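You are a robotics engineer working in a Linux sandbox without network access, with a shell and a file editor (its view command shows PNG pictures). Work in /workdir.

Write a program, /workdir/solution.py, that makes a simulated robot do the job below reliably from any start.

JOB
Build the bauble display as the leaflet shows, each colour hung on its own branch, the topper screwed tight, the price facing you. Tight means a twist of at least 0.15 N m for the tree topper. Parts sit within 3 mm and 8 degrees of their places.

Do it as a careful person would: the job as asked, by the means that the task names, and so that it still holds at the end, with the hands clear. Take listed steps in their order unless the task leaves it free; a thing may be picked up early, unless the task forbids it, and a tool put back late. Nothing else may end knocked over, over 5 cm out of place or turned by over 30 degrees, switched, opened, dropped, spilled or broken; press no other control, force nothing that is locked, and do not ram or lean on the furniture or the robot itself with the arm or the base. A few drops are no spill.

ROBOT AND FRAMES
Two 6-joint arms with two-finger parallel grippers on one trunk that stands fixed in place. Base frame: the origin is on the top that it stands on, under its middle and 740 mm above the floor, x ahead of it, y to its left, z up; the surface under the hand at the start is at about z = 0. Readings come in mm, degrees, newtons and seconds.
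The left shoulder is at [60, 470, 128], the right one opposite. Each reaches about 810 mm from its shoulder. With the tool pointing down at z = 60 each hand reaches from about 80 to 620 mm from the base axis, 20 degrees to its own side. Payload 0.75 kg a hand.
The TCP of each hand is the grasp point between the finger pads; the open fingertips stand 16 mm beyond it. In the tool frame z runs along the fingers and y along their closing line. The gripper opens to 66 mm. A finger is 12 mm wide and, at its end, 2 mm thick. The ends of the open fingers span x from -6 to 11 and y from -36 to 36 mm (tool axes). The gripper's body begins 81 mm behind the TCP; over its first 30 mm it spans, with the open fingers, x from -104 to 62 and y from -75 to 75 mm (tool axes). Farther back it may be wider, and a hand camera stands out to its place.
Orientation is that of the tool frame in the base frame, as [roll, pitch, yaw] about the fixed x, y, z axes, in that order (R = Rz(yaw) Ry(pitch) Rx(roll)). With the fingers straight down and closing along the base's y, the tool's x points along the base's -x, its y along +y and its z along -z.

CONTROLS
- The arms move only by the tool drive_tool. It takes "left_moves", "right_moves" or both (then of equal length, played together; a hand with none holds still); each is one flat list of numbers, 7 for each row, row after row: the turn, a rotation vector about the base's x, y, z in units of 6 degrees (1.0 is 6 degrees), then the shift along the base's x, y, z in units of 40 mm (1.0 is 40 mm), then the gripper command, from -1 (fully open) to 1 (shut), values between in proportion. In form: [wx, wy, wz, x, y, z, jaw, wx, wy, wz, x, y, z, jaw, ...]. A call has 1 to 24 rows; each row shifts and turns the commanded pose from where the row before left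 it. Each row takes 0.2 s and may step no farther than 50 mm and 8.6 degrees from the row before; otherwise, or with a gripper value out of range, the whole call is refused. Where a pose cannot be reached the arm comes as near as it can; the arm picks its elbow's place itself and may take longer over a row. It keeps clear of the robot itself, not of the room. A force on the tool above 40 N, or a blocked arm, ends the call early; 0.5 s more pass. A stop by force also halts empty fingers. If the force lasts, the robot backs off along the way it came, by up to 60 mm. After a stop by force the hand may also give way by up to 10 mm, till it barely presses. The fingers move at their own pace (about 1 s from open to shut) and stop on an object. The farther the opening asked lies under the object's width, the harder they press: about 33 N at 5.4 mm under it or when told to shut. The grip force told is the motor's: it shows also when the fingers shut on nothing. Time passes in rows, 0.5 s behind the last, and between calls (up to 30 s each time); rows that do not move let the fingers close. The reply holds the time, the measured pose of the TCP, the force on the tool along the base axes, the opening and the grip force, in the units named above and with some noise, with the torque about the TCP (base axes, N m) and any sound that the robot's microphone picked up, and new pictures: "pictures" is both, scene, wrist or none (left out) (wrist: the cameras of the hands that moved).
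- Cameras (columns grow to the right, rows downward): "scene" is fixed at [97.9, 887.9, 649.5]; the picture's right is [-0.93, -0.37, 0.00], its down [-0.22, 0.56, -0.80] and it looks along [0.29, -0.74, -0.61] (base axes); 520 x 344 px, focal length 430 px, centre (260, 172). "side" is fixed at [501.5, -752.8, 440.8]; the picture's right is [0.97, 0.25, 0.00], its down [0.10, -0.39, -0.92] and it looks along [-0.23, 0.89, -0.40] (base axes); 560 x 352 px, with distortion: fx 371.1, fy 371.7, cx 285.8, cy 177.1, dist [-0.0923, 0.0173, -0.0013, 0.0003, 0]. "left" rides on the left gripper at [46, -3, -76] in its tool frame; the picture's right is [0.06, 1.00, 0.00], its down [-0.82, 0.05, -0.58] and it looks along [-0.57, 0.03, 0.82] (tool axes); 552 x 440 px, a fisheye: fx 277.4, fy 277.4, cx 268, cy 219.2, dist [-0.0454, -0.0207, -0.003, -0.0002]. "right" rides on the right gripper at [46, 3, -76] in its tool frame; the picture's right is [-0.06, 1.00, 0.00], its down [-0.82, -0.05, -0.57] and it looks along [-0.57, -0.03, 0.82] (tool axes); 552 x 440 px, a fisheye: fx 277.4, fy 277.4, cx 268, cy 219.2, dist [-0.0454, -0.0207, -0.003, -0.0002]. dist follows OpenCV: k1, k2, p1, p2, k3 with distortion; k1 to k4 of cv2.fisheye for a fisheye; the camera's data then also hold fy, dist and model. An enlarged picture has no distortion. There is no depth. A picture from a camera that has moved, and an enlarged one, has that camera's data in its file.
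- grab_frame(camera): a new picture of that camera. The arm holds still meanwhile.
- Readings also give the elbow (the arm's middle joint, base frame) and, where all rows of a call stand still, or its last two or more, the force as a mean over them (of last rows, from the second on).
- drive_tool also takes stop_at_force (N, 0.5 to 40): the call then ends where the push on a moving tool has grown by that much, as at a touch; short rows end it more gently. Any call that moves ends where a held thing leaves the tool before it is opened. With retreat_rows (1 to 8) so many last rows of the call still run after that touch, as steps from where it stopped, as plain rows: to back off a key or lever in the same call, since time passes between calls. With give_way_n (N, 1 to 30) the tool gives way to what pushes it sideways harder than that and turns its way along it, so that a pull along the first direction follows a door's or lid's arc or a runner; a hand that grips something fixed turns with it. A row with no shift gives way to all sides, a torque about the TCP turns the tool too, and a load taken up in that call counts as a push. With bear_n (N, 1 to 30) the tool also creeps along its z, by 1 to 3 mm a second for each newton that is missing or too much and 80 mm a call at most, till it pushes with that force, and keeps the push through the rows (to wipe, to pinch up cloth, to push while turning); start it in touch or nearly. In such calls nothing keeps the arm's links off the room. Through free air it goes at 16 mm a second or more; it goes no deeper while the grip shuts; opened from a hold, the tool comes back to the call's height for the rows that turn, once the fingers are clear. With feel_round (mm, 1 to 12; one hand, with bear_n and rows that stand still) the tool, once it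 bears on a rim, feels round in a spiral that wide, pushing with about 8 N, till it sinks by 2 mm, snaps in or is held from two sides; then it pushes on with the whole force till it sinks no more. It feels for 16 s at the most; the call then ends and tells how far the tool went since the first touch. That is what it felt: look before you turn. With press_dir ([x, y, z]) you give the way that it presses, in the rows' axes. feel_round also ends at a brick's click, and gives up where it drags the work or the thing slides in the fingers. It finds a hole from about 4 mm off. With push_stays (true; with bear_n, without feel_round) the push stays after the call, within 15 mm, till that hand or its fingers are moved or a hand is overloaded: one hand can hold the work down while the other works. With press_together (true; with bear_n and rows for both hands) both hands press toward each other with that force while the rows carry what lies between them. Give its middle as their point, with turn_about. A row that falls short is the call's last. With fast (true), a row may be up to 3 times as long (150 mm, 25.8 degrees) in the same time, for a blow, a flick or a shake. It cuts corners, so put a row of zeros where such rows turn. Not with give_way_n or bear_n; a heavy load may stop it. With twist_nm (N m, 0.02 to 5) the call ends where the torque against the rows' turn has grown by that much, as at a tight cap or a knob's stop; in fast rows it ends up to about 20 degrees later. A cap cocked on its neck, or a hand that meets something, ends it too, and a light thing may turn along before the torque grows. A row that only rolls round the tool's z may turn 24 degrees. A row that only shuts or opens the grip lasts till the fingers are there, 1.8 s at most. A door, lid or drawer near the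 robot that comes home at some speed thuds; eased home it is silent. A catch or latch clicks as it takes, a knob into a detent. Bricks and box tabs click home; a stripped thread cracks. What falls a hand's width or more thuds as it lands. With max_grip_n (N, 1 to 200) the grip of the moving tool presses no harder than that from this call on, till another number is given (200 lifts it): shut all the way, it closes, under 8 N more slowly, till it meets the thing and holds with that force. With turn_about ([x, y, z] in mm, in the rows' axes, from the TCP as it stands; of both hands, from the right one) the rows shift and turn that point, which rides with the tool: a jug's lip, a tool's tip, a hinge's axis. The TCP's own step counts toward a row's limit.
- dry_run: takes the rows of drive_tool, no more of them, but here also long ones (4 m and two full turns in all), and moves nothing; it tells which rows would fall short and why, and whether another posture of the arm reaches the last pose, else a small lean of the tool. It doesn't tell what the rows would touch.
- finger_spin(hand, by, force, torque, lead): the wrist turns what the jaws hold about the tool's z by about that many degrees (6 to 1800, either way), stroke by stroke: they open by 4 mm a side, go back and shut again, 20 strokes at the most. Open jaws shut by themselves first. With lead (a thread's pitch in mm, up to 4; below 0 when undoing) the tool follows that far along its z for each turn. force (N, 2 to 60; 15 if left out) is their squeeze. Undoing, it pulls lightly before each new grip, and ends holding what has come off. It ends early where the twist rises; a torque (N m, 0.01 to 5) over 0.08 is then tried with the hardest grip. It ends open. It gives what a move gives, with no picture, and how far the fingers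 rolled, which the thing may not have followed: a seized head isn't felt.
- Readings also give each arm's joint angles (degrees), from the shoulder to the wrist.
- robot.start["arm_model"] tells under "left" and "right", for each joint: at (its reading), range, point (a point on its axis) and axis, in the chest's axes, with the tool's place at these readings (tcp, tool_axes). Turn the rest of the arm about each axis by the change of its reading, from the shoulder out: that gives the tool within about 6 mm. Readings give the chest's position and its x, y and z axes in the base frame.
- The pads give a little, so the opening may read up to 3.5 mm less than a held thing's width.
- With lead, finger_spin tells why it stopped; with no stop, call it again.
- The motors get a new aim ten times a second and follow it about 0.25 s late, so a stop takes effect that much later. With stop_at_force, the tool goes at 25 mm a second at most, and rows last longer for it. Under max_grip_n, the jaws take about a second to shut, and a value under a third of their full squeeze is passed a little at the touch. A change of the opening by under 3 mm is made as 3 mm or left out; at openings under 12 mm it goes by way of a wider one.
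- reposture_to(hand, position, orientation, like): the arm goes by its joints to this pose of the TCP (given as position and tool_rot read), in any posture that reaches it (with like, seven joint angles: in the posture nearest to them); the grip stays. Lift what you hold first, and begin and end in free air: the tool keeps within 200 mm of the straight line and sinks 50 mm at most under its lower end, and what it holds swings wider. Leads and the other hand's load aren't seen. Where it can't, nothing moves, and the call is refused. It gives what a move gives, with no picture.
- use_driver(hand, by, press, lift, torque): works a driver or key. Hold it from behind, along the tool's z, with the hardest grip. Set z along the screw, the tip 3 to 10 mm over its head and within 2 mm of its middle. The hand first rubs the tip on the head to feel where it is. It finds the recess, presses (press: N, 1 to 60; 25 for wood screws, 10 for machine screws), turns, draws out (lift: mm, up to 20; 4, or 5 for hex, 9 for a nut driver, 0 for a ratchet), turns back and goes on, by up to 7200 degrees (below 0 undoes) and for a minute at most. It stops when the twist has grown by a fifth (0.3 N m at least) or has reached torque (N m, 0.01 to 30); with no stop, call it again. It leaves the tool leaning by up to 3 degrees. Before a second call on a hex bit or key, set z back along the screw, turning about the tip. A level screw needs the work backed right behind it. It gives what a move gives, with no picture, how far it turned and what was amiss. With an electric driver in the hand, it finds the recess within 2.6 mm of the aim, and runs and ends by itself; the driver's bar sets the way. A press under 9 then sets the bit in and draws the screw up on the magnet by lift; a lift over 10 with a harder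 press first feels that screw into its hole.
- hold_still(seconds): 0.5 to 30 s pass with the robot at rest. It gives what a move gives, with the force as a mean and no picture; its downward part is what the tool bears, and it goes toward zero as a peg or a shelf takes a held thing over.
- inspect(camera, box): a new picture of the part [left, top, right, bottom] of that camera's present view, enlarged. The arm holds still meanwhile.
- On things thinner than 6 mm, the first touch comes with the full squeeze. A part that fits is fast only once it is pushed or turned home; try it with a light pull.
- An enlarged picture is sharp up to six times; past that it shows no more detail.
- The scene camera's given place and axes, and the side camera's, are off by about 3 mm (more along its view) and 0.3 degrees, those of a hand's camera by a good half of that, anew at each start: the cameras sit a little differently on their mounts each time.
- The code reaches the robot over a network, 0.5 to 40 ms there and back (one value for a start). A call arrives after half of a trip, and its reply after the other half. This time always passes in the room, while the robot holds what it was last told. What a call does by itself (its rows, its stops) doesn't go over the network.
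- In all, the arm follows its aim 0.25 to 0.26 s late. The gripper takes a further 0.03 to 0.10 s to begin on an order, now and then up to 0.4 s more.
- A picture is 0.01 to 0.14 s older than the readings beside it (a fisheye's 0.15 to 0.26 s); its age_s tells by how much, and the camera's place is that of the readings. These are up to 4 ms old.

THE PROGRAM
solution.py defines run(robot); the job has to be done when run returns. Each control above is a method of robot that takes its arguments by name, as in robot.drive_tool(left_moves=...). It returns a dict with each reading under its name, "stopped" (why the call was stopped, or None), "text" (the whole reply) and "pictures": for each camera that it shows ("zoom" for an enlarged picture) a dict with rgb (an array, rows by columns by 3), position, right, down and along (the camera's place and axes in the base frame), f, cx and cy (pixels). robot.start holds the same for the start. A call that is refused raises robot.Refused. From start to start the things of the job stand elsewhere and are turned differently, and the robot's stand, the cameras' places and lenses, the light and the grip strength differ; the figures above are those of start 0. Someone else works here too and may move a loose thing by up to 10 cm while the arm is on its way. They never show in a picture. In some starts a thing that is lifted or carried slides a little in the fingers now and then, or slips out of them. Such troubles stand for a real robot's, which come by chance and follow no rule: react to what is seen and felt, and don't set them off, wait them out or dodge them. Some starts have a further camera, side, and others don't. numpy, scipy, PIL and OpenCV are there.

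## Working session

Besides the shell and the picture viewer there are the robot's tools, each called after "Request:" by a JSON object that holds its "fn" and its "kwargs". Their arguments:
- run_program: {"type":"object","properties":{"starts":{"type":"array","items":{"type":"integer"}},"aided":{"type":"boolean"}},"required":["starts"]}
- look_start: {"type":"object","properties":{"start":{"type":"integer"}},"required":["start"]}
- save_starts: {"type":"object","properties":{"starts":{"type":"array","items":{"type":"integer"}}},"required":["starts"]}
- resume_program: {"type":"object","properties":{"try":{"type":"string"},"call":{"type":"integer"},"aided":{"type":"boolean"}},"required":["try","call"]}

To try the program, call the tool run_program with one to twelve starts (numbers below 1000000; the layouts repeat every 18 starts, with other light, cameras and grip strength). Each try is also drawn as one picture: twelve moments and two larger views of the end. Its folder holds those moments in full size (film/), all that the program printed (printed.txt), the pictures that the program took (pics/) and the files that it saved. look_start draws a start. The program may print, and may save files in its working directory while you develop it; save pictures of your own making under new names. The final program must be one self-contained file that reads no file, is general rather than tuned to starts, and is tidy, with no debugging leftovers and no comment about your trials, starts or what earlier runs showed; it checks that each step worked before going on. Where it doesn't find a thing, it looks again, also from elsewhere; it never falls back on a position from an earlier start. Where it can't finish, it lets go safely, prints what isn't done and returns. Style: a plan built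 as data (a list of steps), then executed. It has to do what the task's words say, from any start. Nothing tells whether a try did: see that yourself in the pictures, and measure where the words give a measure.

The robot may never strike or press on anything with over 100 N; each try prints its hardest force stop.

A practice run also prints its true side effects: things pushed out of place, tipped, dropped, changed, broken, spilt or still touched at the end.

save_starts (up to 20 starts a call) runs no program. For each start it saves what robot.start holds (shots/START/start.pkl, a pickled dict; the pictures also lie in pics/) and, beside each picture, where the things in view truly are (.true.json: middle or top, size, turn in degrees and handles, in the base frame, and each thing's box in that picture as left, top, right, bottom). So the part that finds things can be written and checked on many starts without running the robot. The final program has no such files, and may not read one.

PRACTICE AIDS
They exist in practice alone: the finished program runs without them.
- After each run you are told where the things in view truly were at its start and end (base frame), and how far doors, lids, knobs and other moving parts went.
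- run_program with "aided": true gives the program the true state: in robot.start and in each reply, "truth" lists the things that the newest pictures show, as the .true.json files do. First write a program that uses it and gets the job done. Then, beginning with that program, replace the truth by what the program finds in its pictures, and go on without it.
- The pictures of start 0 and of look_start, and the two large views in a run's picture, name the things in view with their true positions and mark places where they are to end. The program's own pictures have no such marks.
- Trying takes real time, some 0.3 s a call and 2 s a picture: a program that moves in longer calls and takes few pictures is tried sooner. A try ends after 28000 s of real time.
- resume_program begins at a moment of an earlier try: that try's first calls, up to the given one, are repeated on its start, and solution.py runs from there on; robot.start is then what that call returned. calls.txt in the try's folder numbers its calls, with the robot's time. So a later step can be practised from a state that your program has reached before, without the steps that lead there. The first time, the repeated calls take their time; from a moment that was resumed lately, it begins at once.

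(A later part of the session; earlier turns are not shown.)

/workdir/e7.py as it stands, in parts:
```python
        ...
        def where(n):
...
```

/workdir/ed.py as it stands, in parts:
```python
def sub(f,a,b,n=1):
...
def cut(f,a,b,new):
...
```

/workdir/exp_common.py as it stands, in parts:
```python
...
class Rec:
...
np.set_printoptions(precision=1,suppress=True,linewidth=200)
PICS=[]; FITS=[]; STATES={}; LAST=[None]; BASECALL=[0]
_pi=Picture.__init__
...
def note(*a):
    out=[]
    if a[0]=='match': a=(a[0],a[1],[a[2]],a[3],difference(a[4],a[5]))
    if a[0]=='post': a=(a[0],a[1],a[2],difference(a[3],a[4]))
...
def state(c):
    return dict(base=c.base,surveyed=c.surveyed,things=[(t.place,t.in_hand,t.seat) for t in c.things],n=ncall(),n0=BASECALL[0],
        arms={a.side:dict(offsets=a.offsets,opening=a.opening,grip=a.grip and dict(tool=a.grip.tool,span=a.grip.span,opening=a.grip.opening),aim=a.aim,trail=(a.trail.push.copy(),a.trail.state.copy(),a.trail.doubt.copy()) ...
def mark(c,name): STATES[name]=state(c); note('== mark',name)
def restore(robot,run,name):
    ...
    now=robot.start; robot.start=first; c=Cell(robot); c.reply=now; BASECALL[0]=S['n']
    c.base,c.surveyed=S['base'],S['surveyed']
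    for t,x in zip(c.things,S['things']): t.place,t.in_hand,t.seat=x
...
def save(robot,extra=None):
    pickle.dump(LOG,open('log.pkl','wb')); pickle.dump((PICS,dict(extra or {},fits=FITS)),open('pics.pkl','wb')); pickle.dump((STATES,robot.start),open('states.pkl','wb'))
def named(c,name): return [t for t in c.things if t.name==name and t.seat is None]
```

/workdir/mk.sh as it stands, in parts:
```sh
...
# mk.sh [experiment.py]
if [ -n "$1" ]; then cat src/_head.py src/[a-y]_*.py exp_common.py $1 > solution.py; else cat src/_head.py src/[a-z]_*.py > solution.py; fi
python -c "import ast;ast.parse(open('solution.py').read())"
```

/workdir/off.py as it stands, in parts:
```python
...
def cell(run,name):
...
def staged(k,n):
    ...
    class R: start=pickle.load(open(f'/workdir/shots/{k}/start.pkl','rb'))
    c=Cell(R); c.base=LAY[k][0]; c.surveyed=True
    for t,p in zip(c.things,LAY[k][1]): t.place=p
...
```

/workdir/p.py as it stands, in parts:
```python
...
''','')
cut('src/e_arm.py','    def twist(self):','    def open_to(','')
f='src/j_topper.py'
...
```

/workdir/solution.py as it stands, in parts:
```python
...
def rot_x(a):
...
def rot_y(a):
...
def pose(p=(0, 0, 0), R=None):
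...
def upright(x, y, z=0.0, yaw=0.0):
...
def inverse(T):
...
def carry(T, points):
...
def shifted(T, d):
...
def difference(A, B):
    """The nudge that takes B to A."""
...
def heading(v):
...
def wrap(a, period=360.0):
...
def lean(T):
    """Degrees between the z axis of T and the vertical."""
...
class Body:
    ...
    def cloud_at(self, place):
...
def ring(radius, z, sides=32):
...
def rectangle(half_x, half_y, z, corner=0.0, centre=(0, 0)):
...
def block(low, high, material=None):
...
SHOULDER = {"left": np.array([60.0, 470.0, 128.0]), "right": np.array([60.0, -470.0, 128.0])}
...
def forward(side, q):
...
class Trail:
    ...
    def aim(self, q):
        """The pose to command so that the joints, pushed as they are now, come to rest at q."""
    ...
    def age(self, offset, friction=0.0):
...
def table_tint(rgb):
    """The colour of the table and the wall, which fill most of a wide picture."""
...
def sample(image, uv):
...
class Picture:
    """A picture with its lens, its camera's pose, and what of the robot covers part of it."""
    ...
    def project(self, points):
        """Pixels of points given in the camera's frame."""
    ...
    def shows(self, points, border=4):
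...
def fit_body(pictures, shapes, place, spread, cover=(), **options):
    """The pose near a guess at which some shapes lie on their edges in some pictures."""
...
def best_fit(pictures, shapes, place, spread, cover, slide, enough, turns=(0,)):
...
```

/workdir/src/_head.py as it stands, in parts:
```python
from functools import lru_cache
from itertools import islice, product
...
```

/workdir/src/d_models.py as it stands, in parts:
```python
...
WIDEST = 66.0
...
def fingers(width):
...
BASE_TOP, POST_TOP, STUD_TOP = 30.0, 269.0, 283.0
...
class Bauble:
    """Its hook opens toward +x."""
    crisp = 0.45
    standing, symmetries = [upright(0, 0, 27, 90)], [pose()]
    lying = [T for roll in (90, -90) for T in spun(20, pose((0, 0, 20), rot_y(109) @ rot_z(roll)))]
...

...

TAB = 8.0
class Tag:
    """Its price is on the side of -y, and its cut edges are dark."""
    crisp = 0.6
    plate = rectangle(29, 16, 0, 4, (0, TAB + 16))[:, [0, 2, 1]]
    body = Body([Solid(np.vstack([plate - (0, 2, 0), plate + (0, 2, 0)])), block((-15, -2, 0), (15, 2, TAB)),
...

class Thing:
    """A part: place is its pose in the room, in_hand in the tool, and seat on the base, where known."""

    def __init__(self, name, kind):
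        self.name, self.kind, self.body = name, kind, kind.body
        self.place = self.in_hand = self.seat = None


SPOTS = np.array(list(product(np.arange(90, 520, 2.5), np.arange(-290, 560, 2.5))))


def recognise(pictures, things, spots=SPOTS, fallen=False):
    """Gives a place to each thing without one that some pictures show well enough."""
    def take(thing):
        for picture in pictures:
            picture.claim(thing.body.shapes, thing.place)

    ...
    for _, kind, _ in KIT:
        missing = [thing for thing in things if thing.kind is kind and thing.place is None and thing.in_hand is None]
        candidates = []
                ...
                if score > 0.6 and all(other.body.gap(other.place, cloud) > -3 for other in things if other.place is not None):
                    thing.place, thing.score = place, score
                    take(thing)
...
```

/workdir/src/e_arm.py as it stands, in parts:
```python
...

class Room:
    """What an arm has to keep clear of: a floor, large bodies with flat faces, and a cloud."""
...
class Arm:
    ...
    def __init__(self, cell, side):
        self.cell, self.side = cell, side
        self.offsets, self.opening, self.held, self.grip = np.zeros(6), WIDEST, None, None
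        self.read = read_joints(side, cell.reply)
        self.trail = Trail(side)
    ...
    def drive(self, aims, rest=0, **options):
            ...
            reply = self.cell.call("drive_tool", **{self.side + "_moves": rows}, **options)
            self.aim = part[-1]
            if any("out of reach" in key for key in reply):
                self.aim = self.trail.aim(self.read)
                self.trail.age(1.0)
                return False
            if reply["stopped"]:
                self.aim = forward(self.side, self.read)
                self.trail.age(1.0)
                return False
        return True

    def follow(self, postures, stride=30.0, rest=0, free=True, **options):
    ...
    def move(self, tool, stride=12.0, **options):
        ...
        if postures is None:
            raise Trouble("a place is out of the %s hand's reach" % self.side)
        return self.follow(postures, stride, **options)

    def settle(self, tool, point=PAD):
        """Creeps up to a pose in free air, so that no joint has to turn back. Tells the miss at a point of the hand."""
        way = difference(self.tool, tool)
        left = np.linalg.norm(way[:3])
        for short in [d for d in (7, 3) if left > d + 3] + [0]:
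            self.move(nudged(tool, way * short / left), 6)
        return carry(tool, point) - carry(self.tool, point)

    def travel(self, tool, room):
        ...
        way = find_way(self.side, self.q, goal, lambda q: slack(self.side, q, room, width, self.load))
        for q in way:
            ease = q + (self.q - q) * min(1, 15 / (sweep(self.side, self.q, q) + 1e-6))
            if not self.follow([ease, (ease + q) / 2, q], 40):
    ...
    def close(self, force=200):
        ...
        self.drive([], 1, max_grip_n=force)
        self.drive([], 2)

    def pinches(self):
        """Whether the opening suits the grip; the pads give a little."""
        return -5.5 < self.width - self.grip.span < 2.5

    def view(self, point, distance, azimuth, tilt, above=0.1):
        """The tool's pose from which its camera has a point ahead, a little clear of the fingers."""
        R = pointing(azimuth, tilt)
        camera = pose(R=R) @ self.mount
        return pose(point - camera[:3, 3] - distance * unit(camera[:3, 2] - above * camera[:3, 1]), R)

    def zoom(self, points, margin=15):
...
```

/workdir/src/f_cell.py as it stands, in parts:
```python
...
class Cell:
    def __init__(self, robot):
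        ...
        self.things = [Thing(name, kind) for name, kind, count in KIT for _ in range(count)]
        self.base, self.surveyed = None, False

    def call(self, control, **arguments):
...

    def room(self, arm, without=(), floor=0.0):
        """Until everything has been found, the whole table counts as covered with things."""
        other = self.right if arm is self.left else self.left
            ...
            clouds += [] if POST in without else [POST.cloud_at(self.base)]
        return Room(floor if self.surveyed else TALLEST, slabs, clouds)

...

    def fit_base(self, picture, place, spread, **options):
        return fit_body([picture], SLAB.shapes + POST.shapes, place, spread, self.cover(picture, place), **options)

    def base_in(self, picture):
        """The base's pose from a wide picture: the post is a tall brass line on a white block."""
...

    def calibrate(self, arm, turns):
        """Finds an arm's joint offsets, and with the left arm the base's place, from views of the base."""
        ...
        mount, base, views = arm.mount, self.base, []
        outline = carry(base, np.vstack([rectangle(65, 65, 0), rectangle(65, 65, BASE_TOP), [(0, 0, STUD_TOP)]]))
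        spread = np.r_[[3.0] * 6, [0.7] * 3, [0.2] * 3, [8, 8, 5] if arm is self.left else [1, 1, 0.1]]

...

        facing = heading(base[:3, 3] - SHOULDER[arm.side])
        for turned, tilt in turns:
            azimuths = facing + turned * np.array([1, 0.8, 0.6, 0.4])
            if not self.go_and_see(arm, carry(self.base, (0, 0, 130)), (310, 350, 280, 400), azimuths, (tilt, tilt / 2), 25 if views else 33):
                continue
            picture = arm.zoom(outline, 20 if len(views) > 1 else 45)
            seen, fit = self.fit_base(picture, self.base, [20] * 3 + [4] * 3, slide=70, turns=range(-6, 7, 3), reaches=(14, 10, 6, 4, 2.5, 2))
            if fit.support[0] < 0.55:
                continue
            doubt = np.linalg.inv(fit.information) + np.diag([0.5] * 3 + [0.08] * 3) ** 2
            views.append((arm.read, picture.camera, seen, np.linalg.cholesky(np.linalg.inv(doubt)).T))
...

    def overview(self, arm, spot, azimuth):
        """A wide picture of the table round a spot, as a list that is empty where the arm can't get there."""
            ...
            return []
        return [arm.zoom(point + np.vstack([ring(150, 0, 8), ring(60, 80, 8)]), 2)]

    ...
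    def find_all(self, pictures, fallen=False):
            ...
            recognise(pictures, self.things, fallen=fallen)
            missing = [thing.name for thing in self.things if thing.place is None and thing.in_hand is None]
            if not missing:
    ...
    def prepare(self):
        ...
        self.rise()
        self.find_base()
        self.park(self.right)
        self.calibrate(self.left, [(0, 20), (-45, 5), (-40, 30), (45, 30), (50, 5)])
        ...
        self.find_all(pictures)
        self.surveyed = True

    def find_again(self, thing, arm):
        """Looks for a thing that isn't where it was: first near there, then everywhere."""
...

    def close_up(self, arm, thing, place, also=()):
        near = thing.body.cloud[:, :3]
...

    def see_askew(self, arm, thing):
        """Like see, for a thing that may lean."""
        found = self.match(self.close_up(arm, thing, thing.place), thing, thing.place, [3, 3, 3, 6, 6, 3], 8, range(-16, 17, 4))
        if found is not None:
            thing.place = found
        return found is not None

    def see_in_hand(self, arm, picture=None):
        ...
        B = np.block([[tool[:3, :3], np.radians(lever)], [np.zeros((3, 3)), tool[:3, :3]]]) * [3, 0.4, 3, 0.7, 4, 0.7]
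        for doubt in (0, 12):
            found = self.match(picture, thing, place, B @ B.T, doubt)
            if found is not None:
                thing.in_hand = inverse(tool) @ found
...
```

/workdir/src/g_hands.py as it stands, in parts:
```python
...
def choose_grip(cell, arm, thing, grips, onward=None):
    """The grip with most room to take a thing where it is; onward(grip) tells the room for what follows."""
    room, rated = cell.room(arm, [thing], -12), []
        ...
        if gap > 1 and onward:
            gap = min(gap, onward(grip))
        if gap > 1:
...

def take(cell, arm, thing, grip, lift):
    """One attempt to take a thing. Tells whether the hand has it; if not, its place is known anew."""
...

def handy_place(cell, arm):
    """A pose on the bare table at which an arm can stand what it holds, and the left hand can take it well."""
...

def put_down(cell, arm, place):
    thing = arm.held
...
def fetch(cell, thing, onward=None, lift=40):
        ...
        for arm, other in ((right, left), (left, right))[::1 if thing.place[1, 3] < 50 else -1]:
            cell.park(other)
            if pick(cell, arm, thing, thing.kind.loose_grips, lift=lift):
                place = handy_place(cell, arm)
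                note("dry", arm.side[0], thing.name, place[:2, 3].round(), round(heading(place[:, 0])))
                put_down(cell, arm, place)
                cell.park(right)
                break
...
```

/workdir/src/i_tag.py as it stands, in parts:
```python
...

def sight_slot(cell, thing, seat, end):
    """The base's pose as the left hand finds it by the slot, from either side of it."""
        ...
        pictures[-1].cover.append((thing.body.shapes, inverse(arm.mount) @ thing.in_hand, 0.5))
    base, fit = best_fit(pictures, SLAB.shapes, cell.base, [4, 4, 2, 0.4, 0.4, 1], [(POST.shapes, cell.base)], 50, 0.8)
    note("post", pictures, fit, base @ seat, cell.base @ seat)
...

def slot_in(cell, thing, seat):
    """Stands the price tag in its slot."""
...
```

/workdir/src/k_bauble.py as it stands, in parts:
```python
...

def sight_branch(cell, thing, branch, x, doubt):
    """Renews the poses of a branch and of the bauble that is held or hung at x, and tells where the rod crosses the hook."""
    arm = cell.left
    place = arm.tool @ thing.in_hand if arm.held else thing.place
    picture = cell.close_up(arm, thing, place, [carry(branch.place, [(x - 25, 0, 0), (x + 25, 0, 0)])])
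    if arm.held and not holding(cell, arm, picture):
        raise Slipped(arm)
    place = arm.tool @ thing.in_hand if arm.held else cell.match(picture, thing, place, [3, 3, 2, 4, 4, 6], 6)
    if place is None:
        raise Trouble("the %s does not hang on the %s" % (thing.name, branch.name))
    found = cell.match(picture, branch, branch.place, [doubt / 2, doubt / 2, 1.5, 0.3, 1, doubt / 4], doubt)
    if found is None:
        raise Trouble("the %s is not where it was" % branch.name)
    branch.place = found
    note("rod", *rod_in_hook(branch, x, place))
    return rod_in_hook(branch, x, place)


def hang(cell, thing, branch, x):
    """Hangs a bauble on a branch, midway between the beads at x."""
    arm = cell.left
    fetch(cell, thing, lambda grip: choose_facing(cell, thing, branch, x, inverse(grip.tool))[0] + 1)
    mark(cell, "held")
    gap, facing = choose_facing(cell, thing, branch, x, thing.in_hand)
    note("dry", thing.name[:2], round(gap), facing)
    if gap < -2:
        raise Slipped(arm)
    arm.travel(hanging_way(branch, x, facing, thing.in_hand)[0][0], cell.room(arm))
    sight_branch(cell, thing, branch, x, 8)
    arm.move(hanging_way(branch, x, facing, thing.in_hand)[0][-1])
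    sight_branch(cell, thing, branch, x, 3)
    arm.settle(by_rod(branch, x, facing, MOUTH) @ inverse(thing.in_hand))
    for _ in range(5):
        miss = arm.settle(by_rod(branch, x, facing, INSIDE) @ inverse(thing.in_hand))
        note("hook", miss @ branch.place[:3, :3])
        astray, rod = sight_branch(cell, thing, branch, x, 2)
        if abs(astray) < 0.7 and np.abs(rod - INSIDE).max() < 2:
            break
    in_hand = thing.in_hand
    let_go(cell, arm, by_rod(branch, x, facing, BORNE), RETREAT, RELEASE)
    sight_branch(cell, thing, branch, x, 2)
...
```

```bash
cd /workdir && cp -r src /tmp/src_ctx6a && python - <<'E'
from ed import *
# ---- head
sub('src/_head.py','from functools import lru_cache','from collections import namedtuple\nfrom functools import lru_cache')
# ---- things
cut('src/d_models.py','class Thing:','SPOTS =','''class Thing:
    """A part, with what is known of its pose: its place in the room, in the hand, or its seat on the base.

    home is the place from which it was last taken, and goal the seat that it is being brought to.
    """

    def __init__(self, name, kind):
        self.name, self.kind, self.body = name, kind, kind.body
        self.place = self.in_hand = self.seat = self.home = self.goal = None

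    @property
    def lost(self):
        return self.place is None and self.in_hand is None


''')
sub('src/d_models.py','if thing.kind is kind and thing.place is None and thing.in_hand is None]','if thing.kind is kind and thing.lost]')
sub('src/d_models.py','thing.place, thing.score = place, score','thing.place = place')
# ---- arm
sub('src/e_arm.py','''class Room:''','''class BadGrip(Trouble):
    """The hand has to put down what it holds, and take it anew."""

    def __init__(self, arm):
        super().__init__("the %s does not sit well in the %s hand" % (arm.held.name, arm.side))


class Room:''')
sub('src/e_arm.py','''        self.offsets, self.opening, self.held, self.grip = np.zeros(6), WIDEST, None, None
''','''        self.offsets, self.opening, self.trace = np.zeros(6), WIDEST, []
        self.held, self.grip, self.pinch = None, None, 0.0
''')
sub('src/e_arm.py','''            self.aim = part[-1]
            if any("out of reach" in key for key in reply):
                self.aim = self.trail.aim(self.read)
                self.trail.age(1.0)
                return False
            if reply["stopped"]:
                self.aim = forward(self.side, self.read)
                self.trail.age(1.0)
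                return False
        return True
''','''            short = any("out of reach" in key for key in reply)
            self.aim = self.trail.aim(self.read) if short else forward(self.side, self.read) if reply["stopped"] else part[-1]
            if self.held and self.width < self.pinch / 2:
                raise Trouble("the %s has slipped out of the %s hand" % (self.held.name, self.side))
            if short or reply["stopped"]:
                note("STOP", short, reply["stopped"])
                self.trail.age(1.0)
                return False
        return True
''')
sub('src/e_arm.py','''            raise Trouble("a place is out of the %s hand's reach" % self.side)
        return self.follow(postures, stride, **options)
''','''            raise Trouble("a place is out of the %s hand's reach" % self.side)
        self.trace.append(self.q)
        return self.follow(postures, stride, **options)

    def retrace(self):
        """Backs out of close quarters by the way that the hand came in."""
        while self.trace:
            q = self.trace.pop()
            if sweep(self.side, self.q, q) > 4 or not self.trace:
                self.follow([q], 8, free=False)
''')
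sub('src/e_arm.py','''        for q in way:
            ease =''','''        self.trace = []
        for q in way:
            ease =''')
sub('src/e_arm.py','''        self.drive([], 2)

    def pinches(self):
        """Whether the opening suits the grip; the pads give a little."""
        return -5.5 < self.width - self.grip.span < 2.5
''','''        self.drive([], 2)
        self.pinch = self.width

    def pinches(self):
        """Whether the opening suits the grip; the pads give a little."""
        return -5.5 < self.width - self.grip.span < 2.5 and self.width >= self.pinch / 2

    def release(self, place, opening=None):
        """Opens the hand on what it holds, which is then at some place, or lost."""
        self.held.place, self.held.in_hand, self.held = place, None, None
        self.open_to(opening or self.grip.opening)
''')
# ---- cell
f='src/f_cell.py'
sub(f,'        self.base, self.surveyed = None, False\n','        self.base = None\n')
sub(f,'''    def room(self, arm, without=(), floor=0.0):
        """Until everything has been found, the whole table counts as covered with things."""''','''    def loose(self, name):
        """The things of some name that are still to be fitted, the nearest to the left arm first."""
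        things = [thing for thing in self.things if thing.name == name and thing.seat is None and thing.place is not None]
        return sorted(things, key=lambda thing: np.linalg.norm(thing.place[:3, 3] - SHOULDER["left"]))

    def fitted(self, name):
        return next(thing for thing in self.things if thing.name == name and thing.seat is not None)

    def room(self, arm, without=(), floor=0.0):
        """As long as a thing is lost, the whole table counts as covered with things."""''')
sub(f,'return Room(floor if self.surveyed else TALLEST, slabs, clouds)','return Room(TALLEST if any(thing.lost for thing in self.things) else floor, slabs, clouds)')
sub(f,'        self.surveyed = True\n','')
cut(f,'    def base_in(self','    def calibrate(self','''    def base_in(self, picture, yaw):
        """The base's pose, turned by about some yaw, from a wide picture: the post is a tall line on a white block."""
        feet = np.array(list(product(np.arange(200, 560, 3.0), np.arange(-200, 400, 3.0), [0])))
        clad = max([BASE_TOP] + [thing.seat[2, 3] + thing.kind.half for thing in self.things if thing.seat is not None and thing.kind.half])

        def seen(materials, points):
            uv = picture.project(carry(inverse(picture.camera), (feet[:, None] + points).reshape(-1, 3)))
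            return sample(cv2.GaussianBlur(sum(map(picture.material, materials)), (0, 0), 1.0), uv.reshape(len(feet), -1, 2))

        line = np.linspace((0, 0, 35), (0, 0, 280), 30)
        post = np.where(line[:, 2] > clad, seen(["brass"], line), seen(["brown", "green"], line)).mean(1)
        foot = feet[(post * (0.2 + seen(["marble"], ring(50, BASE_TOP, 12)).mean(1))).argmax()]
        shapes = SLAB.shapes + POST.shapes * (clad == BASE_TOP)
        fits = [fit_body([picture], shapes, upright(*foot, yaw + more), [8, 8, 3, 0.3, 0.3, 10], slide=10) for more in range(-45, 45, 15)]
        place, fit = max(fits, key=lambda found: found[1].support[0])
        note("base in", fit, place[:2, 3], heading(place[:, 0]))
        return upright(*place[:2, 3], 0, yaw + wrap(heading(place[:, 0]) - yaw, 90)) if fit.support[0] > 0.4 else None

    def spot_base(self, cameras=("scene", "side", "left", "right")):
        """The base's rough pose from the first of some cameras that shows it, or None."""
        for camera in [name for name in cameras if name in self.robot.start["pictures"]]:
            data = self.call("grab_frame", camera=camera)["pictures"][camera]
            place = self.base_in(Picture(data, table_tint(data["rgb"])), -90 if self.base is None else heading(self.base[:, 0]))
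            if place is not None:
                return place

    def view_base(self, arm, turns, tilt, spare=25, margin=45):
        """Looks at the base from one of some sides. Tells the picture, the base's pose in it and the fit, or None."""
        azimuths = heading(self.base[:3, 3] - SHOULDER[arm.side]) + np.array(turns)
        if not self.go_and_see(arm, carry(self.base, (0, 0, 130)), (310, 350, 280, 400), azimuths, (tilt, tilt / 2), spare):
            return None
        picture = arm.zoom(carry(self.base, np.vstack([rectangle(65, 65, 0), rectangle(65, 65, BASE_TOP), [(0, 0, STUD_TOP)]])), margin)
        seen, fit = fit_body([picture], SLAB.shapes + POST.shapes, self.base, [20] * 3 + [4] * 3, self.cover(picture, self.base),
                             slide=70, turns=range(-6, 7, 3), reaches=(14, 10, 6, 4, 2.5, 2))
        note("view base", [picture], fit, difference(seen, self.base))
        return (picture, seen, fit) if fit.support[0] > 0.55 else None

    def follow_base(self):
        """Finds the base anew, as it may have been moved."""
        rough = self.spot_base(("scene", "side"))
        if rough is not None and np.linalg.norm(difference(rough, self.base)) > 18:
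            self.move_base(rough)
        for turned, tilt in ((0, 20), (35, 30), (-35, 10)):
            view = self.view_base(self.left, (turned, turned / 2), tilt)
            if view:
                return self.move_base(view[1])
            wide = self.overview(self.left, self.base[:2, 3], heading(self.base[:3, 3] - SHOULDER["left"]), 260)
            rough = wide and self.base_in(wide[0], heading(self.base[:, 0]))
            if isinstance(rough, np.ndarray):
                self.move_base(rough)
        raise Trouble("the base is nowhere to be seen")

''')
sub(f,'''    def fit_base(self, picture, place, spread, **options):
        return fit_body([picture], SLAB.shapes + POST.shapes, place, spread, self.cover(picture, place), **options)

''','')
sub(f,'''        outline = carry(base, np.vstack([rectangle(65, 65, 0), rectangle(65, 65, BASE_TOP), [(0, 0, STUD_TOP)]]))
''','')
cut(f,'        facing = heading(base[:3, 3] - SHOULDER[arm.side])','            doubt = np.linalg.inv','''        for turned, tilt in turns:
            view = self.view_base(arm, turned * np.array([1, 0.8, 0.6, 0.4]), tilt, 25 if views else 33, 20 if len(views) > 1 else 45)
            if view is None:
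                continue
            picture, seen, fit = view
''')
sub(f,'''    def overview(self, arm, spot, azimuth):''','''    def overview(self, arm, spot, azimuth, radius=150):''')
sub(f,'ring(150, 0, 8), ring(60, 80, 8)','ring(radius, 0, 8), ring(60, 80, 8)')
sub(f,'for thing in self.things if thing.place is None and thing.in_hand is None]','for thing in self.things if thing.lost]')
sub(f,'''        self.find_base()
''','''        self.base = self.spot_base()
        if self.base is None:
            raise Trouble("the base is nowhere to be seen")
''')
cut(f,'    def find_again(self','    def close_up(self','''    def find_again(self, thing, arm, spot):
        """Looks for a thing that isn't where it was: first round a spot, then everywhere."""
        thing.place = thing.seat = None
        for turned in (0, 40, -40):
            recognise(self.overview(arm, spot[:2], heading(spot - SHOULDER[arm.side]) + turned, 190), self.things, fallen=True)
            if not thing.lost:
                note("FOUND", thing.name, thing.place[:3, 3], lean(thing.place))
                return
        self.park(arm)
        self.find_all([], fallen=True)
        note("FOUND", thing.name, thing.place[:3, 3], lean(thing.place))

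    def match(self, picture, thing, place, spread, doubt, turns=(0,), least=0.55):
        """The pose of a thing that lies within some millimetres of a guess, or None where too little of its outline shows."""
        scale = picture.f / np.linalg.norm(place[:3, 3] - picture.camera[:3, 3])
        found, fit = fit_body([picture], thing.body.shapes, place, spread, self.cover(picture, place, thing),
                              slide=doubt * scale * (doubt > 2), turns=turns, reaches=(14, 10, 6, 4, 2.5, 2))
        note("match", thing.name, picture, fit, found, place, spread, doubt)
        return found if fit.counts[0] > 40 and fit.support[0] > least * thing.kind.crisp else None

''')
sub(f,'''        for doubt in (0, 12):
            found = self.match(picture, thing, place, B @ B.T, doubt)
''','''        for doubt, least in ((0, 0.7), (12, 0.6), (0, 0.4)):
            found = self.match(picture, thing, place, B @ B.T, doubt, least=least)
''')
sub(f,'''    def see_askew(self, arm, thing):
        """Like see, for a thing that may lean."""
        found = self.match(self.close_up(arm, thing, thing.place), thing, thing.place, [3, 3, 3, 6, 6, 3], 8, range(-16, 17, 4))
        if found is not None:
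            thing.place = found
        return found is not None
''','''    def miss_of(self, thing, seat, turns=(0, 40, -40)):
        """Goes and sees how far a thing is off a seat on the base. Tells None where it isn't there."""
        arm, place = self.left, self.base @ seat
        for turned in turns:
            azimuths = heading(self.base[:3, 1]) + turned + np.array([0, -15, 15, -30, 30])
            if self.go_and_see(arm, carry(place, (0, 0, 20)), (180, 210, 240, 280), azimuths, (20, 10, 40), 12, 0.2):
                found = self.match(self.close_up(arm, thing, place), thing, place, [3, 3, 3, 6, 6, 3], 8, range(-16, 17, 4))
                if found is not None:
                    return difference(found, place)
''')
# ---- models: half for all kinds
sub('src/d_models.py','    crisp = 0.45\n','    crisp, half = 0.45, 0.0\n')
sub('src/d_models.py','''dark."""
    crisp = 0.6
''','''dark."""
    crisp, half = 0.6, 0.0
''')
# ---- hands
f='src/g_hands.py'
sub(f,'onward(grip) tells','onward(thing, grip) tells')
sub(f,'gap = min(gap, onward(grip))','gap = min(gap, onward(thing, grip))')
cut(f,'def take(cell','def handy_place','''def take(cell, arm, thing, grip):
    """One attempt to take a thing. Tells whether the hand has it; if not, its place is known anew."""
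    known, arm.grip, arm.opening = thing.place, grip, grip.opening
    arm.travel(standoff(thing, known @ grip.tool), cell.room(arm))
    there = cell.see(arm, thing)
    if there and np.linalg.norm(difference(thing.place, known) * [1, 1, 1, 0, 0, 0.5]) > 12:
        return False
    if there:
        arm.move(backed(thing.place @ grip.tool, 14), 10)
        there = cell.see(arm, thing, 4)
    if there:
        tool = thing.place @ grip.tool
        miss = arm.settle(tool)
        arm.close()
        note("take", thing.name, miss, arm.width)
        if arm.pinches():
            arm.held, thing.in_hand, thing.home, thing.place = thing, inverse(arm.tool) @ thing.place, thing.place, None
            arm.trace = []
            arm.move(shifted(tool, [0, 0, 40]), 10)
            if cell.see_in_hand(arm) or arm.width > 0.3:
                arm.trace = []
                return True
            arm.move(tool, 10)
            arm.release(thing.home)
        arm.open_to(grip.opening)
        arm.move(standoff(thing, tool))
        there = cell.see(arm, thing)
    if not there:
        arm.move(standoff(thing, known @ grip.tool))
        cell.find_again(thing, arm, known[:3, 3])
    return False


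def check_grip(cell, arm, picture=None):
    if not (arm.pinches() and cell.see_in_hand(arm, picture)):
        raise BadGrip(arm)


def pick(cell, arm, thing, grips, onward=None):
    """Takes a thing by the best of some grips. Tells False where none of them will do."""
    for _ in range(6):
        grip = choose_grip(cell, arm, thing, grips, onward)
        if grip is None:
            return False
        if take(cell, arm, thing, grip):
            return True
    raise Trouble("the %s hand does not get hold of the %s" % (arm.side, thing.name))


def let_go(arm, place, back=45, opening=None):
    """Opens the hand on a thing that has come to some place, and draws it back along the fingers."""
    arm.release(place, opening)
    arm.trace = []
    arm.move(backed(arm.tool, back), 10)
    arm.trace = []


''')
cut(f,'def put_down(cell',None,'''def put_down(cell, arm):
    """Stands what a hand holds on the table, or back in the tray that it came from."""
    thing = arm.held
    place = thing.home if isinstance(thing.kind, (Bauble, Tag)) else handy_place(cell, arm)
    note("dry", arm.side[0], thing.name, place[:2, 3].round(), round(heading(place[:, 0])))
    arm.travel(shifted(place, [0, 0, 35]) @ inverse(thing.in_hand), cell.room(arm))
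    cell.see_in_hand(arm)
    arm.move(shifted(place, [0, 0, 6]) @ inverse(thing.in_hand), 10)
    arm.move(shifted(place, [0, 0, -2]) @ inverse(thing.in_hand), 3, free=False)
    let_go(arm, place)


def relay(cell, thing):
    """Has either hand stand a thing where the left one can take it well. Tells whether one could."""
    for arm, other in ((cell.right, cell.left), (cell.left, cell.right))[::1 if thing.place[1, 3] < 50 else -1]:
        if choose_grip(cell, arm, thing, thing.kind.loose_grips) or arm is cell.right:
            cell.park(other)
            if pick(cell, arm, thing, thing.kind.loose_grips):
                put_down(cell, arm)
                cell.park(cell.right)
                return True
    return False


def fetch(cell, name, onward=None):
    """Gets a loose thing of some name into the left hand, unless it has one, and tells which."""
    left = cell.left
    for _ in range(4):
        if left.held or any(pick(cell, left, thing, thing.kind.grips, onward) for thing in cell.loose(name)):
            return left.held
        if not any(relay(cell, thing) for thing in cell.loose(name)):
            break
    raise Trouble("there is no room to take the " + name)
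''')
sub(f,'''        if choose_grip(cell, arm, thing, thing.kind.loose_grips) or arm is cell.right:
            cell.park(other)
            if pick(cell, arm, thing, thing.kind.loose_grips):
                put_down(cell, arm)
                cell.park(cell.right)
                return True
''','''        cell.park(other)
        if pick(cell, arm, thing, thing.kind.loose_grips):
            put_down(cell, arm)
            cell.park(cell.right)
            return True
''')
E
cat > src/h_post.py <<'E'


# ---------------------------------------------------------------- onto the post

def above_stud(thing, base, yaw, height, in_hand=None):
    """The tool's pose that has the held thing on the post's axis, its underside at a height over the stud."""
    return base @ upright(0, 0, STUD_TOP + height + thing.kind.half, yaw) @ inverse(thing.in_hand if in_hand is None else in_hand)


def choose_yaw(cell, thing, seat, in_hand, extra=(0,)):
    """The turn about the post at which the left hand has most room from the stud down to the seat, or None."""
    arm, room, rated = cell.left, cell.room(cell.left, [thing]), []
    for symmetry in thing.kind.symmetries:
        yaw = heading((seat @ symmetry)[:, 0])
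        heights = np.linspace(10, seat[2, 3] - thing.kind.half - STUD_TOP, 5)
        tools = [above_stud(thing, cell.base, yaw + more, height, in_hand) for height in heights for more in extra]
        gap = spare(arm, tools + [backed(tools[-1], 45)], room, arm.grip.opening)
        if gap > 0:
            rated.append((min(gap, 12) - max(strain(arm, tool) for tool in tools), yaw))
    return max(rated)[1] if rated else None


def sight(cell, tools, points):
    """Pictures of the held thing and of some points, from some poses of the left hand, with the thing's pose renewed."""
    arm, thing, pictures, seen = cell.left, cell.left.held, [], []
    for tool in tools:
        arm.move(tool(thing)) if pictures else arm.travel(tool(thing), cell.room(arm))
        pictures.append(cell.close_up(arm, thing, arm.tool @ thing.in_hand, [points]))
        seen.append(cell.see_in_hand(arm, pictures[-1]))
        pictures[-1].cover.append((thing.body.shapes, inverse(arm.mount) @ thing.in_hand, 0.5))
    if not (arm.pinches() and any(seen)):
        raise BadGrip(arm)
    return pictures


def sight_post(cell, yaw):
    """The base's pose as the left hand finds it by the post's top, from either side of it."""
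    tools = [lambda thing, aside=aside: above_stud(thing, cell.base, yaw, 10) @ pose((0, aside, 0)) for aside in (18, -18)]
    pictures = sight(cell, tools, carry(cell.base, [(0, 0, POST_TOP - 35)]))
    top, fitted = pose((0, 0, POST_TOP)), [(other.body.shapes, other.place) for other in cell.things if other.seat is not None]
    B = np.block([[np.eye(3), np.radians(np.cross(np.eye(3), -top[:3, 3]).T)], [np.zeros((3, 3)), np.eye(3)]]) * [4, 4, 2, 0.4, 0.4, 0.5]
    base, fit = best_fit(pictures, POST.shapes, cell.base, B @ B.T, fitted, 60, 0.8)
    note("post", pictures, fit, base @ top, cell.base @ top)
    if np.mean(fit.support) < 0.45:
        raise Trouble("the post is not where it was")
    return base


def onto_stud(cell, name, seat, depth):
    """Fetches a part and lowers it some way over the stud. Tells the part, its turn, and the base's pose as it was found."""
    arm, thing = cell.left, fetch(cell, name)
    yaw = choose_yaw(cell, thing, seat, thing.in_hand)
    if yaw is None:
        raise BadGrip(arm)
    thing.goal = upright(0, 0, seat[2, 3], yaw)
    for _ in range(4):
        base = sight_post(cell, yaw)
        mouth = carry(thing.in_hand, (0, 0, -thing.kind.half))
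        for _ in range(2):
            arm.move(above_stud(thing, base, yaw, 8), 6)
            miss = arm.settle(above_stud(thing, base, yaw, 3), mouth)
            arm.move(above_stud(thing, base, yaw, -depth), 3, free=False, rest=1)
            at = carry(inverse(base) @ arm.tool, mouth) - [0, 0, STUD_TOP]
            note("stud", miss, at, cell.reply["left_contact_force"])
            if at[2] < -0.45 * depth:
                return thing, yaw, base
            arm.move(above_stud(thing, base, yaw, 14), 5, free=False)
    raise Trouble("the %s does not go onto the stud" % name)


def slide_on(cell, name, seat):
    """Puts a sleeve or a branch on the post and carries it down to its seat."""
    arm = cell.left
    thing, yaw, base = onto_stud(cell, name, seat, 10)

    def lag(height, turned):
        tool = above_stud(thing, base, yaw + turned, height)
        arm.move(tool, 4, free=False, rest=1)
        note("down", height, turned, difference(arm.tool, tool), cell.reply["left_contact_force"], cell.reply["stopped"])
        return arm.tool[2, 3] - tool[2, 3]

    bottom = seat[2, 3] - thing.kind.half - STUD_TOP + 1
    for height in np.linspace(max(bottom, -25), bottom, 2 + int((-25 - bottom) / 40)):
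        if not any(lag(height, turned) < 4 for turned in (0, 2, -2, 4, -4)):
            raise Trouble("the %s sticks on the post" % name)
    let_go(arm, base @ thing.goal)
    if not cell.see(arm, thing, 6) or abs(carry(inverse(base), thing.place[:3, 3])[2] - seat[2, 3]) > 4:
        raise Trouble("the %s is not on its seat" % name)
    cell.seat(thing)


def swing(arm, axis, start, end, stride, **options):
    """Takes a hand round an upright axis, with its grip, from one turn to another."""
    postures = [arm.q]
    for yaw in np.linspace(start, end, 2 + int(abs(end - start) / 8))[1:]:
        postures.append(arm.posture(axis @ upright(0, 0, 0, yaw) @ arm.grip.tool, postures[-1]))
        if postures[-1] is None:
            raise Trouble("the %s hand cannot reach round the post" % arm.side)
    arm.follow(postures[1:], stride, **options)


def square_up(cell, name, most):
    """Where the base stands far askew, turns it toward the robot by a branch's hub, by so many degrees at most."""
    arm, branch, askew = cell.left, cell.fitted(name), wrap(heading(cell.base[:, 0]) + 90)
    if abs(askew) < 19:
        return
    arm.grip = choose_grip(cell, arm, branch, branch.kind.grips)
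    if arm.grip is None:
        raise Trouble("there is no room to turn the base")
    arm.opening = arm.grip.opening
    arm.travel(backed(branch.place @ arm.grip.tool, 40), cell.room(arm))
    if not cell.see(arm, branch, 6):
        raise Trouble("the %s is not where it was" % name)
    arm.settle(branch.place @ arm.grip.tool)
    arm.close()
    turned = -np.clip(askew, -most, most)
    swing(arm, branch.place, 0, turned, 4, free=False, rest=2)
    arm.drive([arm.trail.aim(arm.read)])
    note("turned", difference(arm.tool @ inverse(arm.grip.tool), branch.place))
    cell.move_base(arm.tool @ inverse(branch.seat @ arm.grip.tool))
    arm.open_to(arm.grip.opening)
    arm.move(backed(arm.tool, 45), 10)
    cell.follow_base()
E
python - <<'E'
from ed import *
f='src/i_tag.py'
cut(f,'def sight_slot','    base, fit = best_fit','''def sight_slot(cell, seat, end):
    """The base's pose as the left hand finds it by the slot, from either side of it."""
    tools = [lambda thing, aside=aside: cell.base @ shifted(seat, [14 * end, aside, TAB + 14]) @ inverse(thing.in_hand) for aside in (-15, 10)]
    pictures = sight(cell, tools, carry(cell.base, rectangle(45, 20, BASE_TOP, centre=SLOT[:2])))
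''')
cut(f,'def slot_in',None,'''def slot_in(cell, name, seat):
    """Stands the price tag in its slot."""
    arm = cell.left

    def onward(thing, grip):
        tools = [cell.base @ seat @ pose((0, 0, 3), rot_x(lean) @ rot_y(lean * np.sign(grip.tool[0, 3]))) @ grip.tool for lean in (0, 7)]
        gap = spare(arm, tools + [backed(tools[0], 45), shifted(tools[0], [0, 0, 30])], cell.room(arm, [thing]), grip.opening)
        return min(gap, 12) / (1 + strain(arm, tools[0]) / 8)

    thing = fetch(cell, name, onward)
    end, thing.goal = np.sign(arm.grip.tool[0, 3]), seat
    for inward, across in ((4, 1.2), (4, 2.5), (6, 0)):
        base = sight_slot(cell, seat, end)
        if feel_into_slot(arm, base @ seat, end, inward, across):
            break
        arm.move(shifted(arm.tool, [0, 0, 18]), 4, free=False)
    else:
        raise Trouble("the price tag does not go into its slot")
    let_go(arm, base @ seat)
    miss = cell.miss_of(thing, seat)
    note("tag", miss)
    if miss is None or abs(miss[2]) > 2.5 or np.linalg.norm(miss[3:]) > 5:
        raise Trouble("the price tag does not stand well in its slot")
    cell.seat(thing)
''')
sub('src/f_cell.py','''    def base_in(self''','''    def seat(self, thing):
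        """Notes that a thing has got to its goal."""
        thing.seat, thing.place, thing.goal = thing.goal, self.base @ thing.goal, None

    def base_in(self''')
E
cat > src/j_topper.py <<'E'


# ---------------------------------------------------------------- the topper

STROKE, NOTCH, TIGHT = 90, 15, 0.32


def topper_gap(cell, thing):
    """Finds the tree anew by its top branch, and tells how high the topper stands over that."""
    arm, branch = cell.left, cell.fitted("shortest branch")
    picture = cell.close_up(arm, thing, thing.place, [branch.body.cloud_at(branch.place)[:, :3]])
    hub = cell.match(picture, branch, branch.place, [5, 5, 2, 0.5, 0.5, 8], 15, range(-20, 21, 4))
    if hub is None:
        raise Trouble("the tree is not where it was")
    cell.move_base(hub @ inverse(branch.seat))
    found = cell.match(picture, thing, hub @ pose((0, 0, branch.kind.half + 2.5)), [0.7, 0.7, 4, 1, 1, 0.1], 6)
    if found is None:
        raise Trouble("the topper is not on the stud")
    gap = carry(inverse(hub), found[:3, 3])[2] - branch.kind.half
    thing.place = cell.base @ pose((0, 0, POST_TOP + gap))
    return gap


def set_on_stud(cell, name, seat):
    """Stands the topper on the start of the stud's thread."""
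    thing, _, base = onto_stud(cell, name, seat, 9)
    let_go(cell.left, base @ seat, 25)
    gap = topper_gap(cell, thing)
    note("gap", gap)
    if gap > 8:
        raise Trouble("the topper is not down on the stud")
    cell.seat(thing)


def notches(cell, thing, start, press):
    """Turns the left hand clockwise, a notch at a time, and tells the turn and the twist that is read after each."""
    for yaw in start - np.arange(NOTCH, STROKE + 1, NOTCH):
        swing(cell.left, shifted(thing.place, [0, 0, -press]), yaw + NOTCH, yaw, 8, free=not press, rest=1)
        yield yaw, cell.reply["left_ft_torque"][2]


def stroke(cell, thing, start, friction):
    """Grips the topper and turns it, bearing down to steady the base. Tells the turn at the end and the twist there."""
    arm, twists = cell.left, []
    arm.close()
    for (yaw, reading), idle in zip(notches(cell, thing, start, 4.0), friction):
        twists.append(reading - idle)
        if twists[-1] > TIGHT or sum(twist > TIGHT / 2 for twist in twists) > 2:
            break
    note("stroke", np.array(twists) * 10, difference(arm.tool, thing.place @ upright(0, 0, 0, yaw) @ arm.grip.tool), arm.width)
    return yaw, twists[-1]


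def tighten(cell, name, seat):
    """Screws the topper down, stroke by stroke, till it is tight. A stroke with open fingers tells the joints' own friction."""
    arm, thing = cell.left, cell.fitted(name)
    arm.grip = thing.kind.grips[0]
    arm.opening = arm.grip.opening
    start = choose_yaw(cell, thing, seat, inverse(arm.grip.tool), (0, -STROKE / 2, -STROKE))
    if start is None:
        raise Trouble("the left hand cannot reach round the topper")
    arm.travel(backed(thing.place @ upright(0, 0, 0, start) @ arm.grip.tool, 30), cell.room(arm))
    topper_gap(cell, thing)
    arm.settle(thing.place @ upright(0, 0, 0, start) @ arm.grip.tool)
    friction = [reading for _, reading in notches(cell, thing, start, 0.0)]
    yaw, enough = start - STROKE, TIGHT
    for _ in range(45):
        swing(arm, thing.place, yaw, start, 20)
        yaw, twist = stroke(cell, thing, start, friction)
        if twist > TIGHT and thing.place[2, 3] > POST_TOP + 2.5:
            swing(arm, thing.place, yaw, start, 10, free=False)
            yaw = start
        arm.drive([arm.trail.aim(arm.read)])
        arm.open_to(arm.grip.opening)
        before, gap = cell.base, topper_gap(cell, thing)
        turned = difference(cell.base, before)[5]
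        note("gap", gap, difference(cell.base, before))
        start, yaw = start - turned, yaw - turned
        if twist > enough and gap < 1.8:
            break
        if turned < -5:
            enough = max(0.2, enough - 0.06)
    else:
        raise Trouble("the topper does not get tight")
    arm.move(backed(arm.tool, 60), 10)
    arm.trace, thing.seat = [], seat
    cell.follow_base()
E
python - <<'E'
from ed import *
f='src/k_bauble.py'
cut(f,'def sight_branch',None,'''def sight_branch(cell, thing, branch, x, doubt):
    """Renews the poses of a branch and of the bauble that is held or hung at x, and tells where the rod crosses the hook."""
    arm = cell.left
    place = arm.tool @ thing.in_hand if arm.held else thing.place
    picture = cell.close_up(arm, thing, place, [carry(branch.place, [(x - 25, 0, 0), (x + 25, 0, 0)])])
    if arm.held:
        check_grip(cell, arm, picture)
    place = arm.tool @ thing.in_hand if arm.held else cell.match(picture, thing, place, [3, 3, 2, 4, 4, 6], 6)
    if place is None:
        raise Trouble("the %s does not hang on the %s" % (thing.name, branch.name))
    found = cell.match(picture, branch, branch.place, [doubt / 2, doubt / 2, 1.5, 0.3, 1, doubt / 4], doubt)
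    if found is None:
        raise Trouble("the %s is not where it was" % branch.name)
    branch.place = found
    note("rod", *rod_in_hook(branch, x, place))
    return rod_in_hook(branch, x, place)


def centre_hook(arm, hung, astray):
    """Slides a hanging bauble to its pose by shutting the very tips of the fingers on the top of its hook."""
    tool = hung @ arm.grip.tool
    arm.open_to(min(2 * abs(astray) + 6, 16))
    arm.settle(backed(tool, 4))
    arm.close(8)
    arm.open_to(RELEASE)
    arm.move(backed(tool, RETREAT + 4), 10)


def hang(cell, name, where):
    """Hangs a bauble on a branch, midway between the beads at x."""
    arm, branch, x = cell.left, cell.fitted(where[0]), where[1]
    thing = fetch(cell, name, lambda thing, grip: choose_facing(cell, thing, branch, x, inverse(grip.tool))[0] + 1)
    gap, facing = choose_facing(cell, thing, branch, x, thing.in_hand)
    note("dry", thing.name[:2], round(gap), facing)
    if gap < -2:
        raise BadGrip(arm)
    thing.goal = inverse(cell.base) @ by_rod(branch, x, facing, BORNE)
    arm.travel(hanging_way(branch, x, facing, thing.in_hand)[0][0], cell.room(arm))
    sight_branch(cell, thing, branch, x, 8)
    for tool in hanging_way(branch, x, facing, thing.in_hand)[0][1::3]:
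        arm.move(tool)
    sight_branch(cell, thing, branch, x, 3)
    arm.settle(by_rod(branch, x, facing, MOUTH) @ inverse(thing.in_hand))
    for allowed in np.linspace(0.7, 1.7, 8):
        miss = arm.settle(by_rod(branch, x, facing, INSIDE) @ inverse(thing.in_hand))
        note("hook", miss @ branch.place[:3, :3])
        astray, rod = sight_branch(cell, thing, branch, x, 2)
        if abs(astray) < allowed and np.abs(rod - INSIDE).max() < 1.3 + allowed:
            break
    else:
        raise Trouble("the %s's hook does not get over the rod" % name)
    in_hand = thing.in_hand
    let_go(arm, by_rod(branch, x, facing, BORNE), RETREAT, RELEASE)
    for _ in range(3):
        astray, _ = sight_branch(cell, thing, branch, x, 2)
        if abs(astray) < 2.2:
            break
        centre_hook(arm, by_rod(branch, x, facing, BORNE), astray)
    arm.move(hanging_way(branch, x, facing, in_hand)[1][-1])
    arm.trace = []
    cell.seat(thing)
''')
E
cat > src/y_plan.py <<'E'


# ---------------------------------------------------------------- the plan

Step = namedtuple("Step", "words action part where")

PLAN = [
    Step("stand the price tag in the base, facing the robot", slot_in, "price tag", upright(0, -48, 22)),
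    Step("slide on the long sleeve", slide_on, "long sleeve", upright(0, 0, 67.5)),
    Step("slide on the longest branch", slide_on, "longest branch", upright(0, 0, 112)),
    Step("turn the price toward the robot", square_up, "longest branch", 26),
    Step("slide on the first short sleeve", slide_on, "short sleeve", upright(0, 0, 137)),
    Step("slide on the long branch, crosswise", slide_on, "long branch", upright(0, 0, 162, 90)),
    Step("slide on the second short sleeve", slide_on, "short sleeve", upright(0, 0, 187)),
    Step("slide on the short branch", slide_on, "short branch", upright(0, 0, 212)),
    Step("slide on the third short sleeve", slide_on, "short sleeve", upright(0, 0, 237)),
    Step("slide on the shortest branch, crosswise", slide_on, "shortest branch", upright(0, 0, 262, 90)),
    Step("set the topper on the stud", set_on_stud, "topper", upright(0, 0, POST_TOP + 4.5)),
    Step("screw the topper tight", tighten, "topper", upright(0, 0, POST_TOP)),
] + [
    Step("hang a %s bauble on the %s, %d mm from the post" % (colour, branch, x), hang, colour + " bauble", (branch, side * x))
    for colour, branch, x in [("red", "longest branch", 65), ("red", "longest branch", 122), ("gold", "long branch", 98),
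                              ("blue", "short branch", 74), ("pink", "shortest branch", 50)]
    for side in (1, -1)
]


def withdraw(cell):
    """Gets the hands out of close quarters. Tells where each thing that has left a hand did so."""
    spots = {}
    for arm in (cell.left, cell.right):
        if arm.held and arm.width < arm.pinch / 2:
            spots[arm.held] = arm.tool[:3, 3]
            arm.release(None)
        elif arm.grip and not arm.held:
            arm.open_to(max(arm.opening, arm.grip.opening))
        arm.retrace()
    return spots


def recover(cell, trouble):
    """Brings the hands, and what is known of the things, back in order. Tells whether a part has got to its seat after all."""
    spots, seated = withdraw(cell), False
    if cell.right.held:
        put_down(cell, cell.right)
    cell.park(cell.right)
    cell.follow_base()
    if cell.left.held and isinstance(trouble, BadGrip):
        put_down(cell, cell.left)
    for thing in cell.things:
        if thing.goal is not None and thing.in_hand is None:
            miss = cell.miss_of(thing, thing.goal)
            note("MISS", miss)
            if miss is not None and np.linalg.norm(miss[:3]) < 6 and abs(miss[2]) < 3 and np.linalg.norm(miss[3:5]) < 7:
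                cell.seat(thing)
                seated = True
            elif thing.place is None or np.linalg.norm(thing.place[:3, 3] - thing.home[:3, 3]) > 1:
                cell.find_again(thing, cell.left, spots.get(thing, cell.base[:3, 3]))
        elif thing.lost:
            cell.find_again(thing, cell.left, spots.get(thing, cell.base[:3, 3]))
    return seated


def carry_out(cell, step):
    """Does a step; where it goes wrong, puts things in order and tries again."""
    trouble = None
    for _ in range(5):
        try:
            if trouble is None or not recover(cell, trouble):
                step.action(cell, step.part, step.where)
            return
        except (Trouble, cell.robot.Refused) as error:
            trouble = error
            print("%s: %s" % (step.words, error))
            note("TROUBLE", str(error))
    raise Trouble("it has gone wrong too often")


def stand_clear(cell):
    """Puts down what is still held, and parks the hands."""
    for chore in [withdraw] + [lambda cell, arm=arm: arm.held and put_down(cell, arm) for arm in (cell.right, cell.left)] + \
                 [lambda cell, arm=arm: cell.park(arm) for arm in (cell.right, cell.left)]:
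        try:
            chore(cell)
        except (Trouble, cell.robot.Refused) as error:
            print("While standing clear:", error)


def build(cell, steps):
    try:
        if cell.base is None:
            cell.prepare()
            mark(cell, "ready")
        while steps:
            carry_out(cell, steps[0])
            steps.pop(0)
            mark(cell, "s%d" % (len(PLAN) - len(steps)))
    except (Trouble, cell.robot.Refused) as error:
        print("Stopped:", error)
    stand_clear(cell)
    for step in steps[:1]:
        print("Not done:", step.words)
E
python - <<'E'
from ed import *
f='exp_common.py'
sub(f,"    if a[0]=='match': a=(","    if a[0]=='match': MATCHES.append((a[2].index,a[1],a[4],a[5],a[6],a[7]))\n    if a[0]=='match': a=(")
sub(f,"PICS=[];","MATCHES=[]; PICS=[];")
sub(f,"fits=FITS)","fits=FITS,matches=MATCHES)")
sub(f,"surveyed=c.surveyed,things=[(t.place,t.in_hand,t.seat) for t in c.things]","things=[(t.place,t.in_hand,t.seat) for t in c.things],more=[(t.home,t.goal) for t in c.things]")
sub(f,"c.base,c.surveyed=S['base'],S['surveyed']","c.base=S['base']\n    for t,x in zip(c.things,S.get('more',[])): t.home,t.goal=x")
sub(f,"opening=a.opening,","opening=a.opening,pinch=a.pinch,")
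sub('off.py',"; c.surveyed=True","")
E
cat > full.py <<'E'
def run(robot):
    robot=Rec(robot)
    try: build(Cell(robot),list(PLAN))
    except Exception: print(traceback.format_exc()[-700:])
    finally: save(robot)
E
./mk.sh full.py; grep -n "holding\|Slipped\|see_askew\|find_base\|surveyed" solution.py
```

```text
(no output)
```

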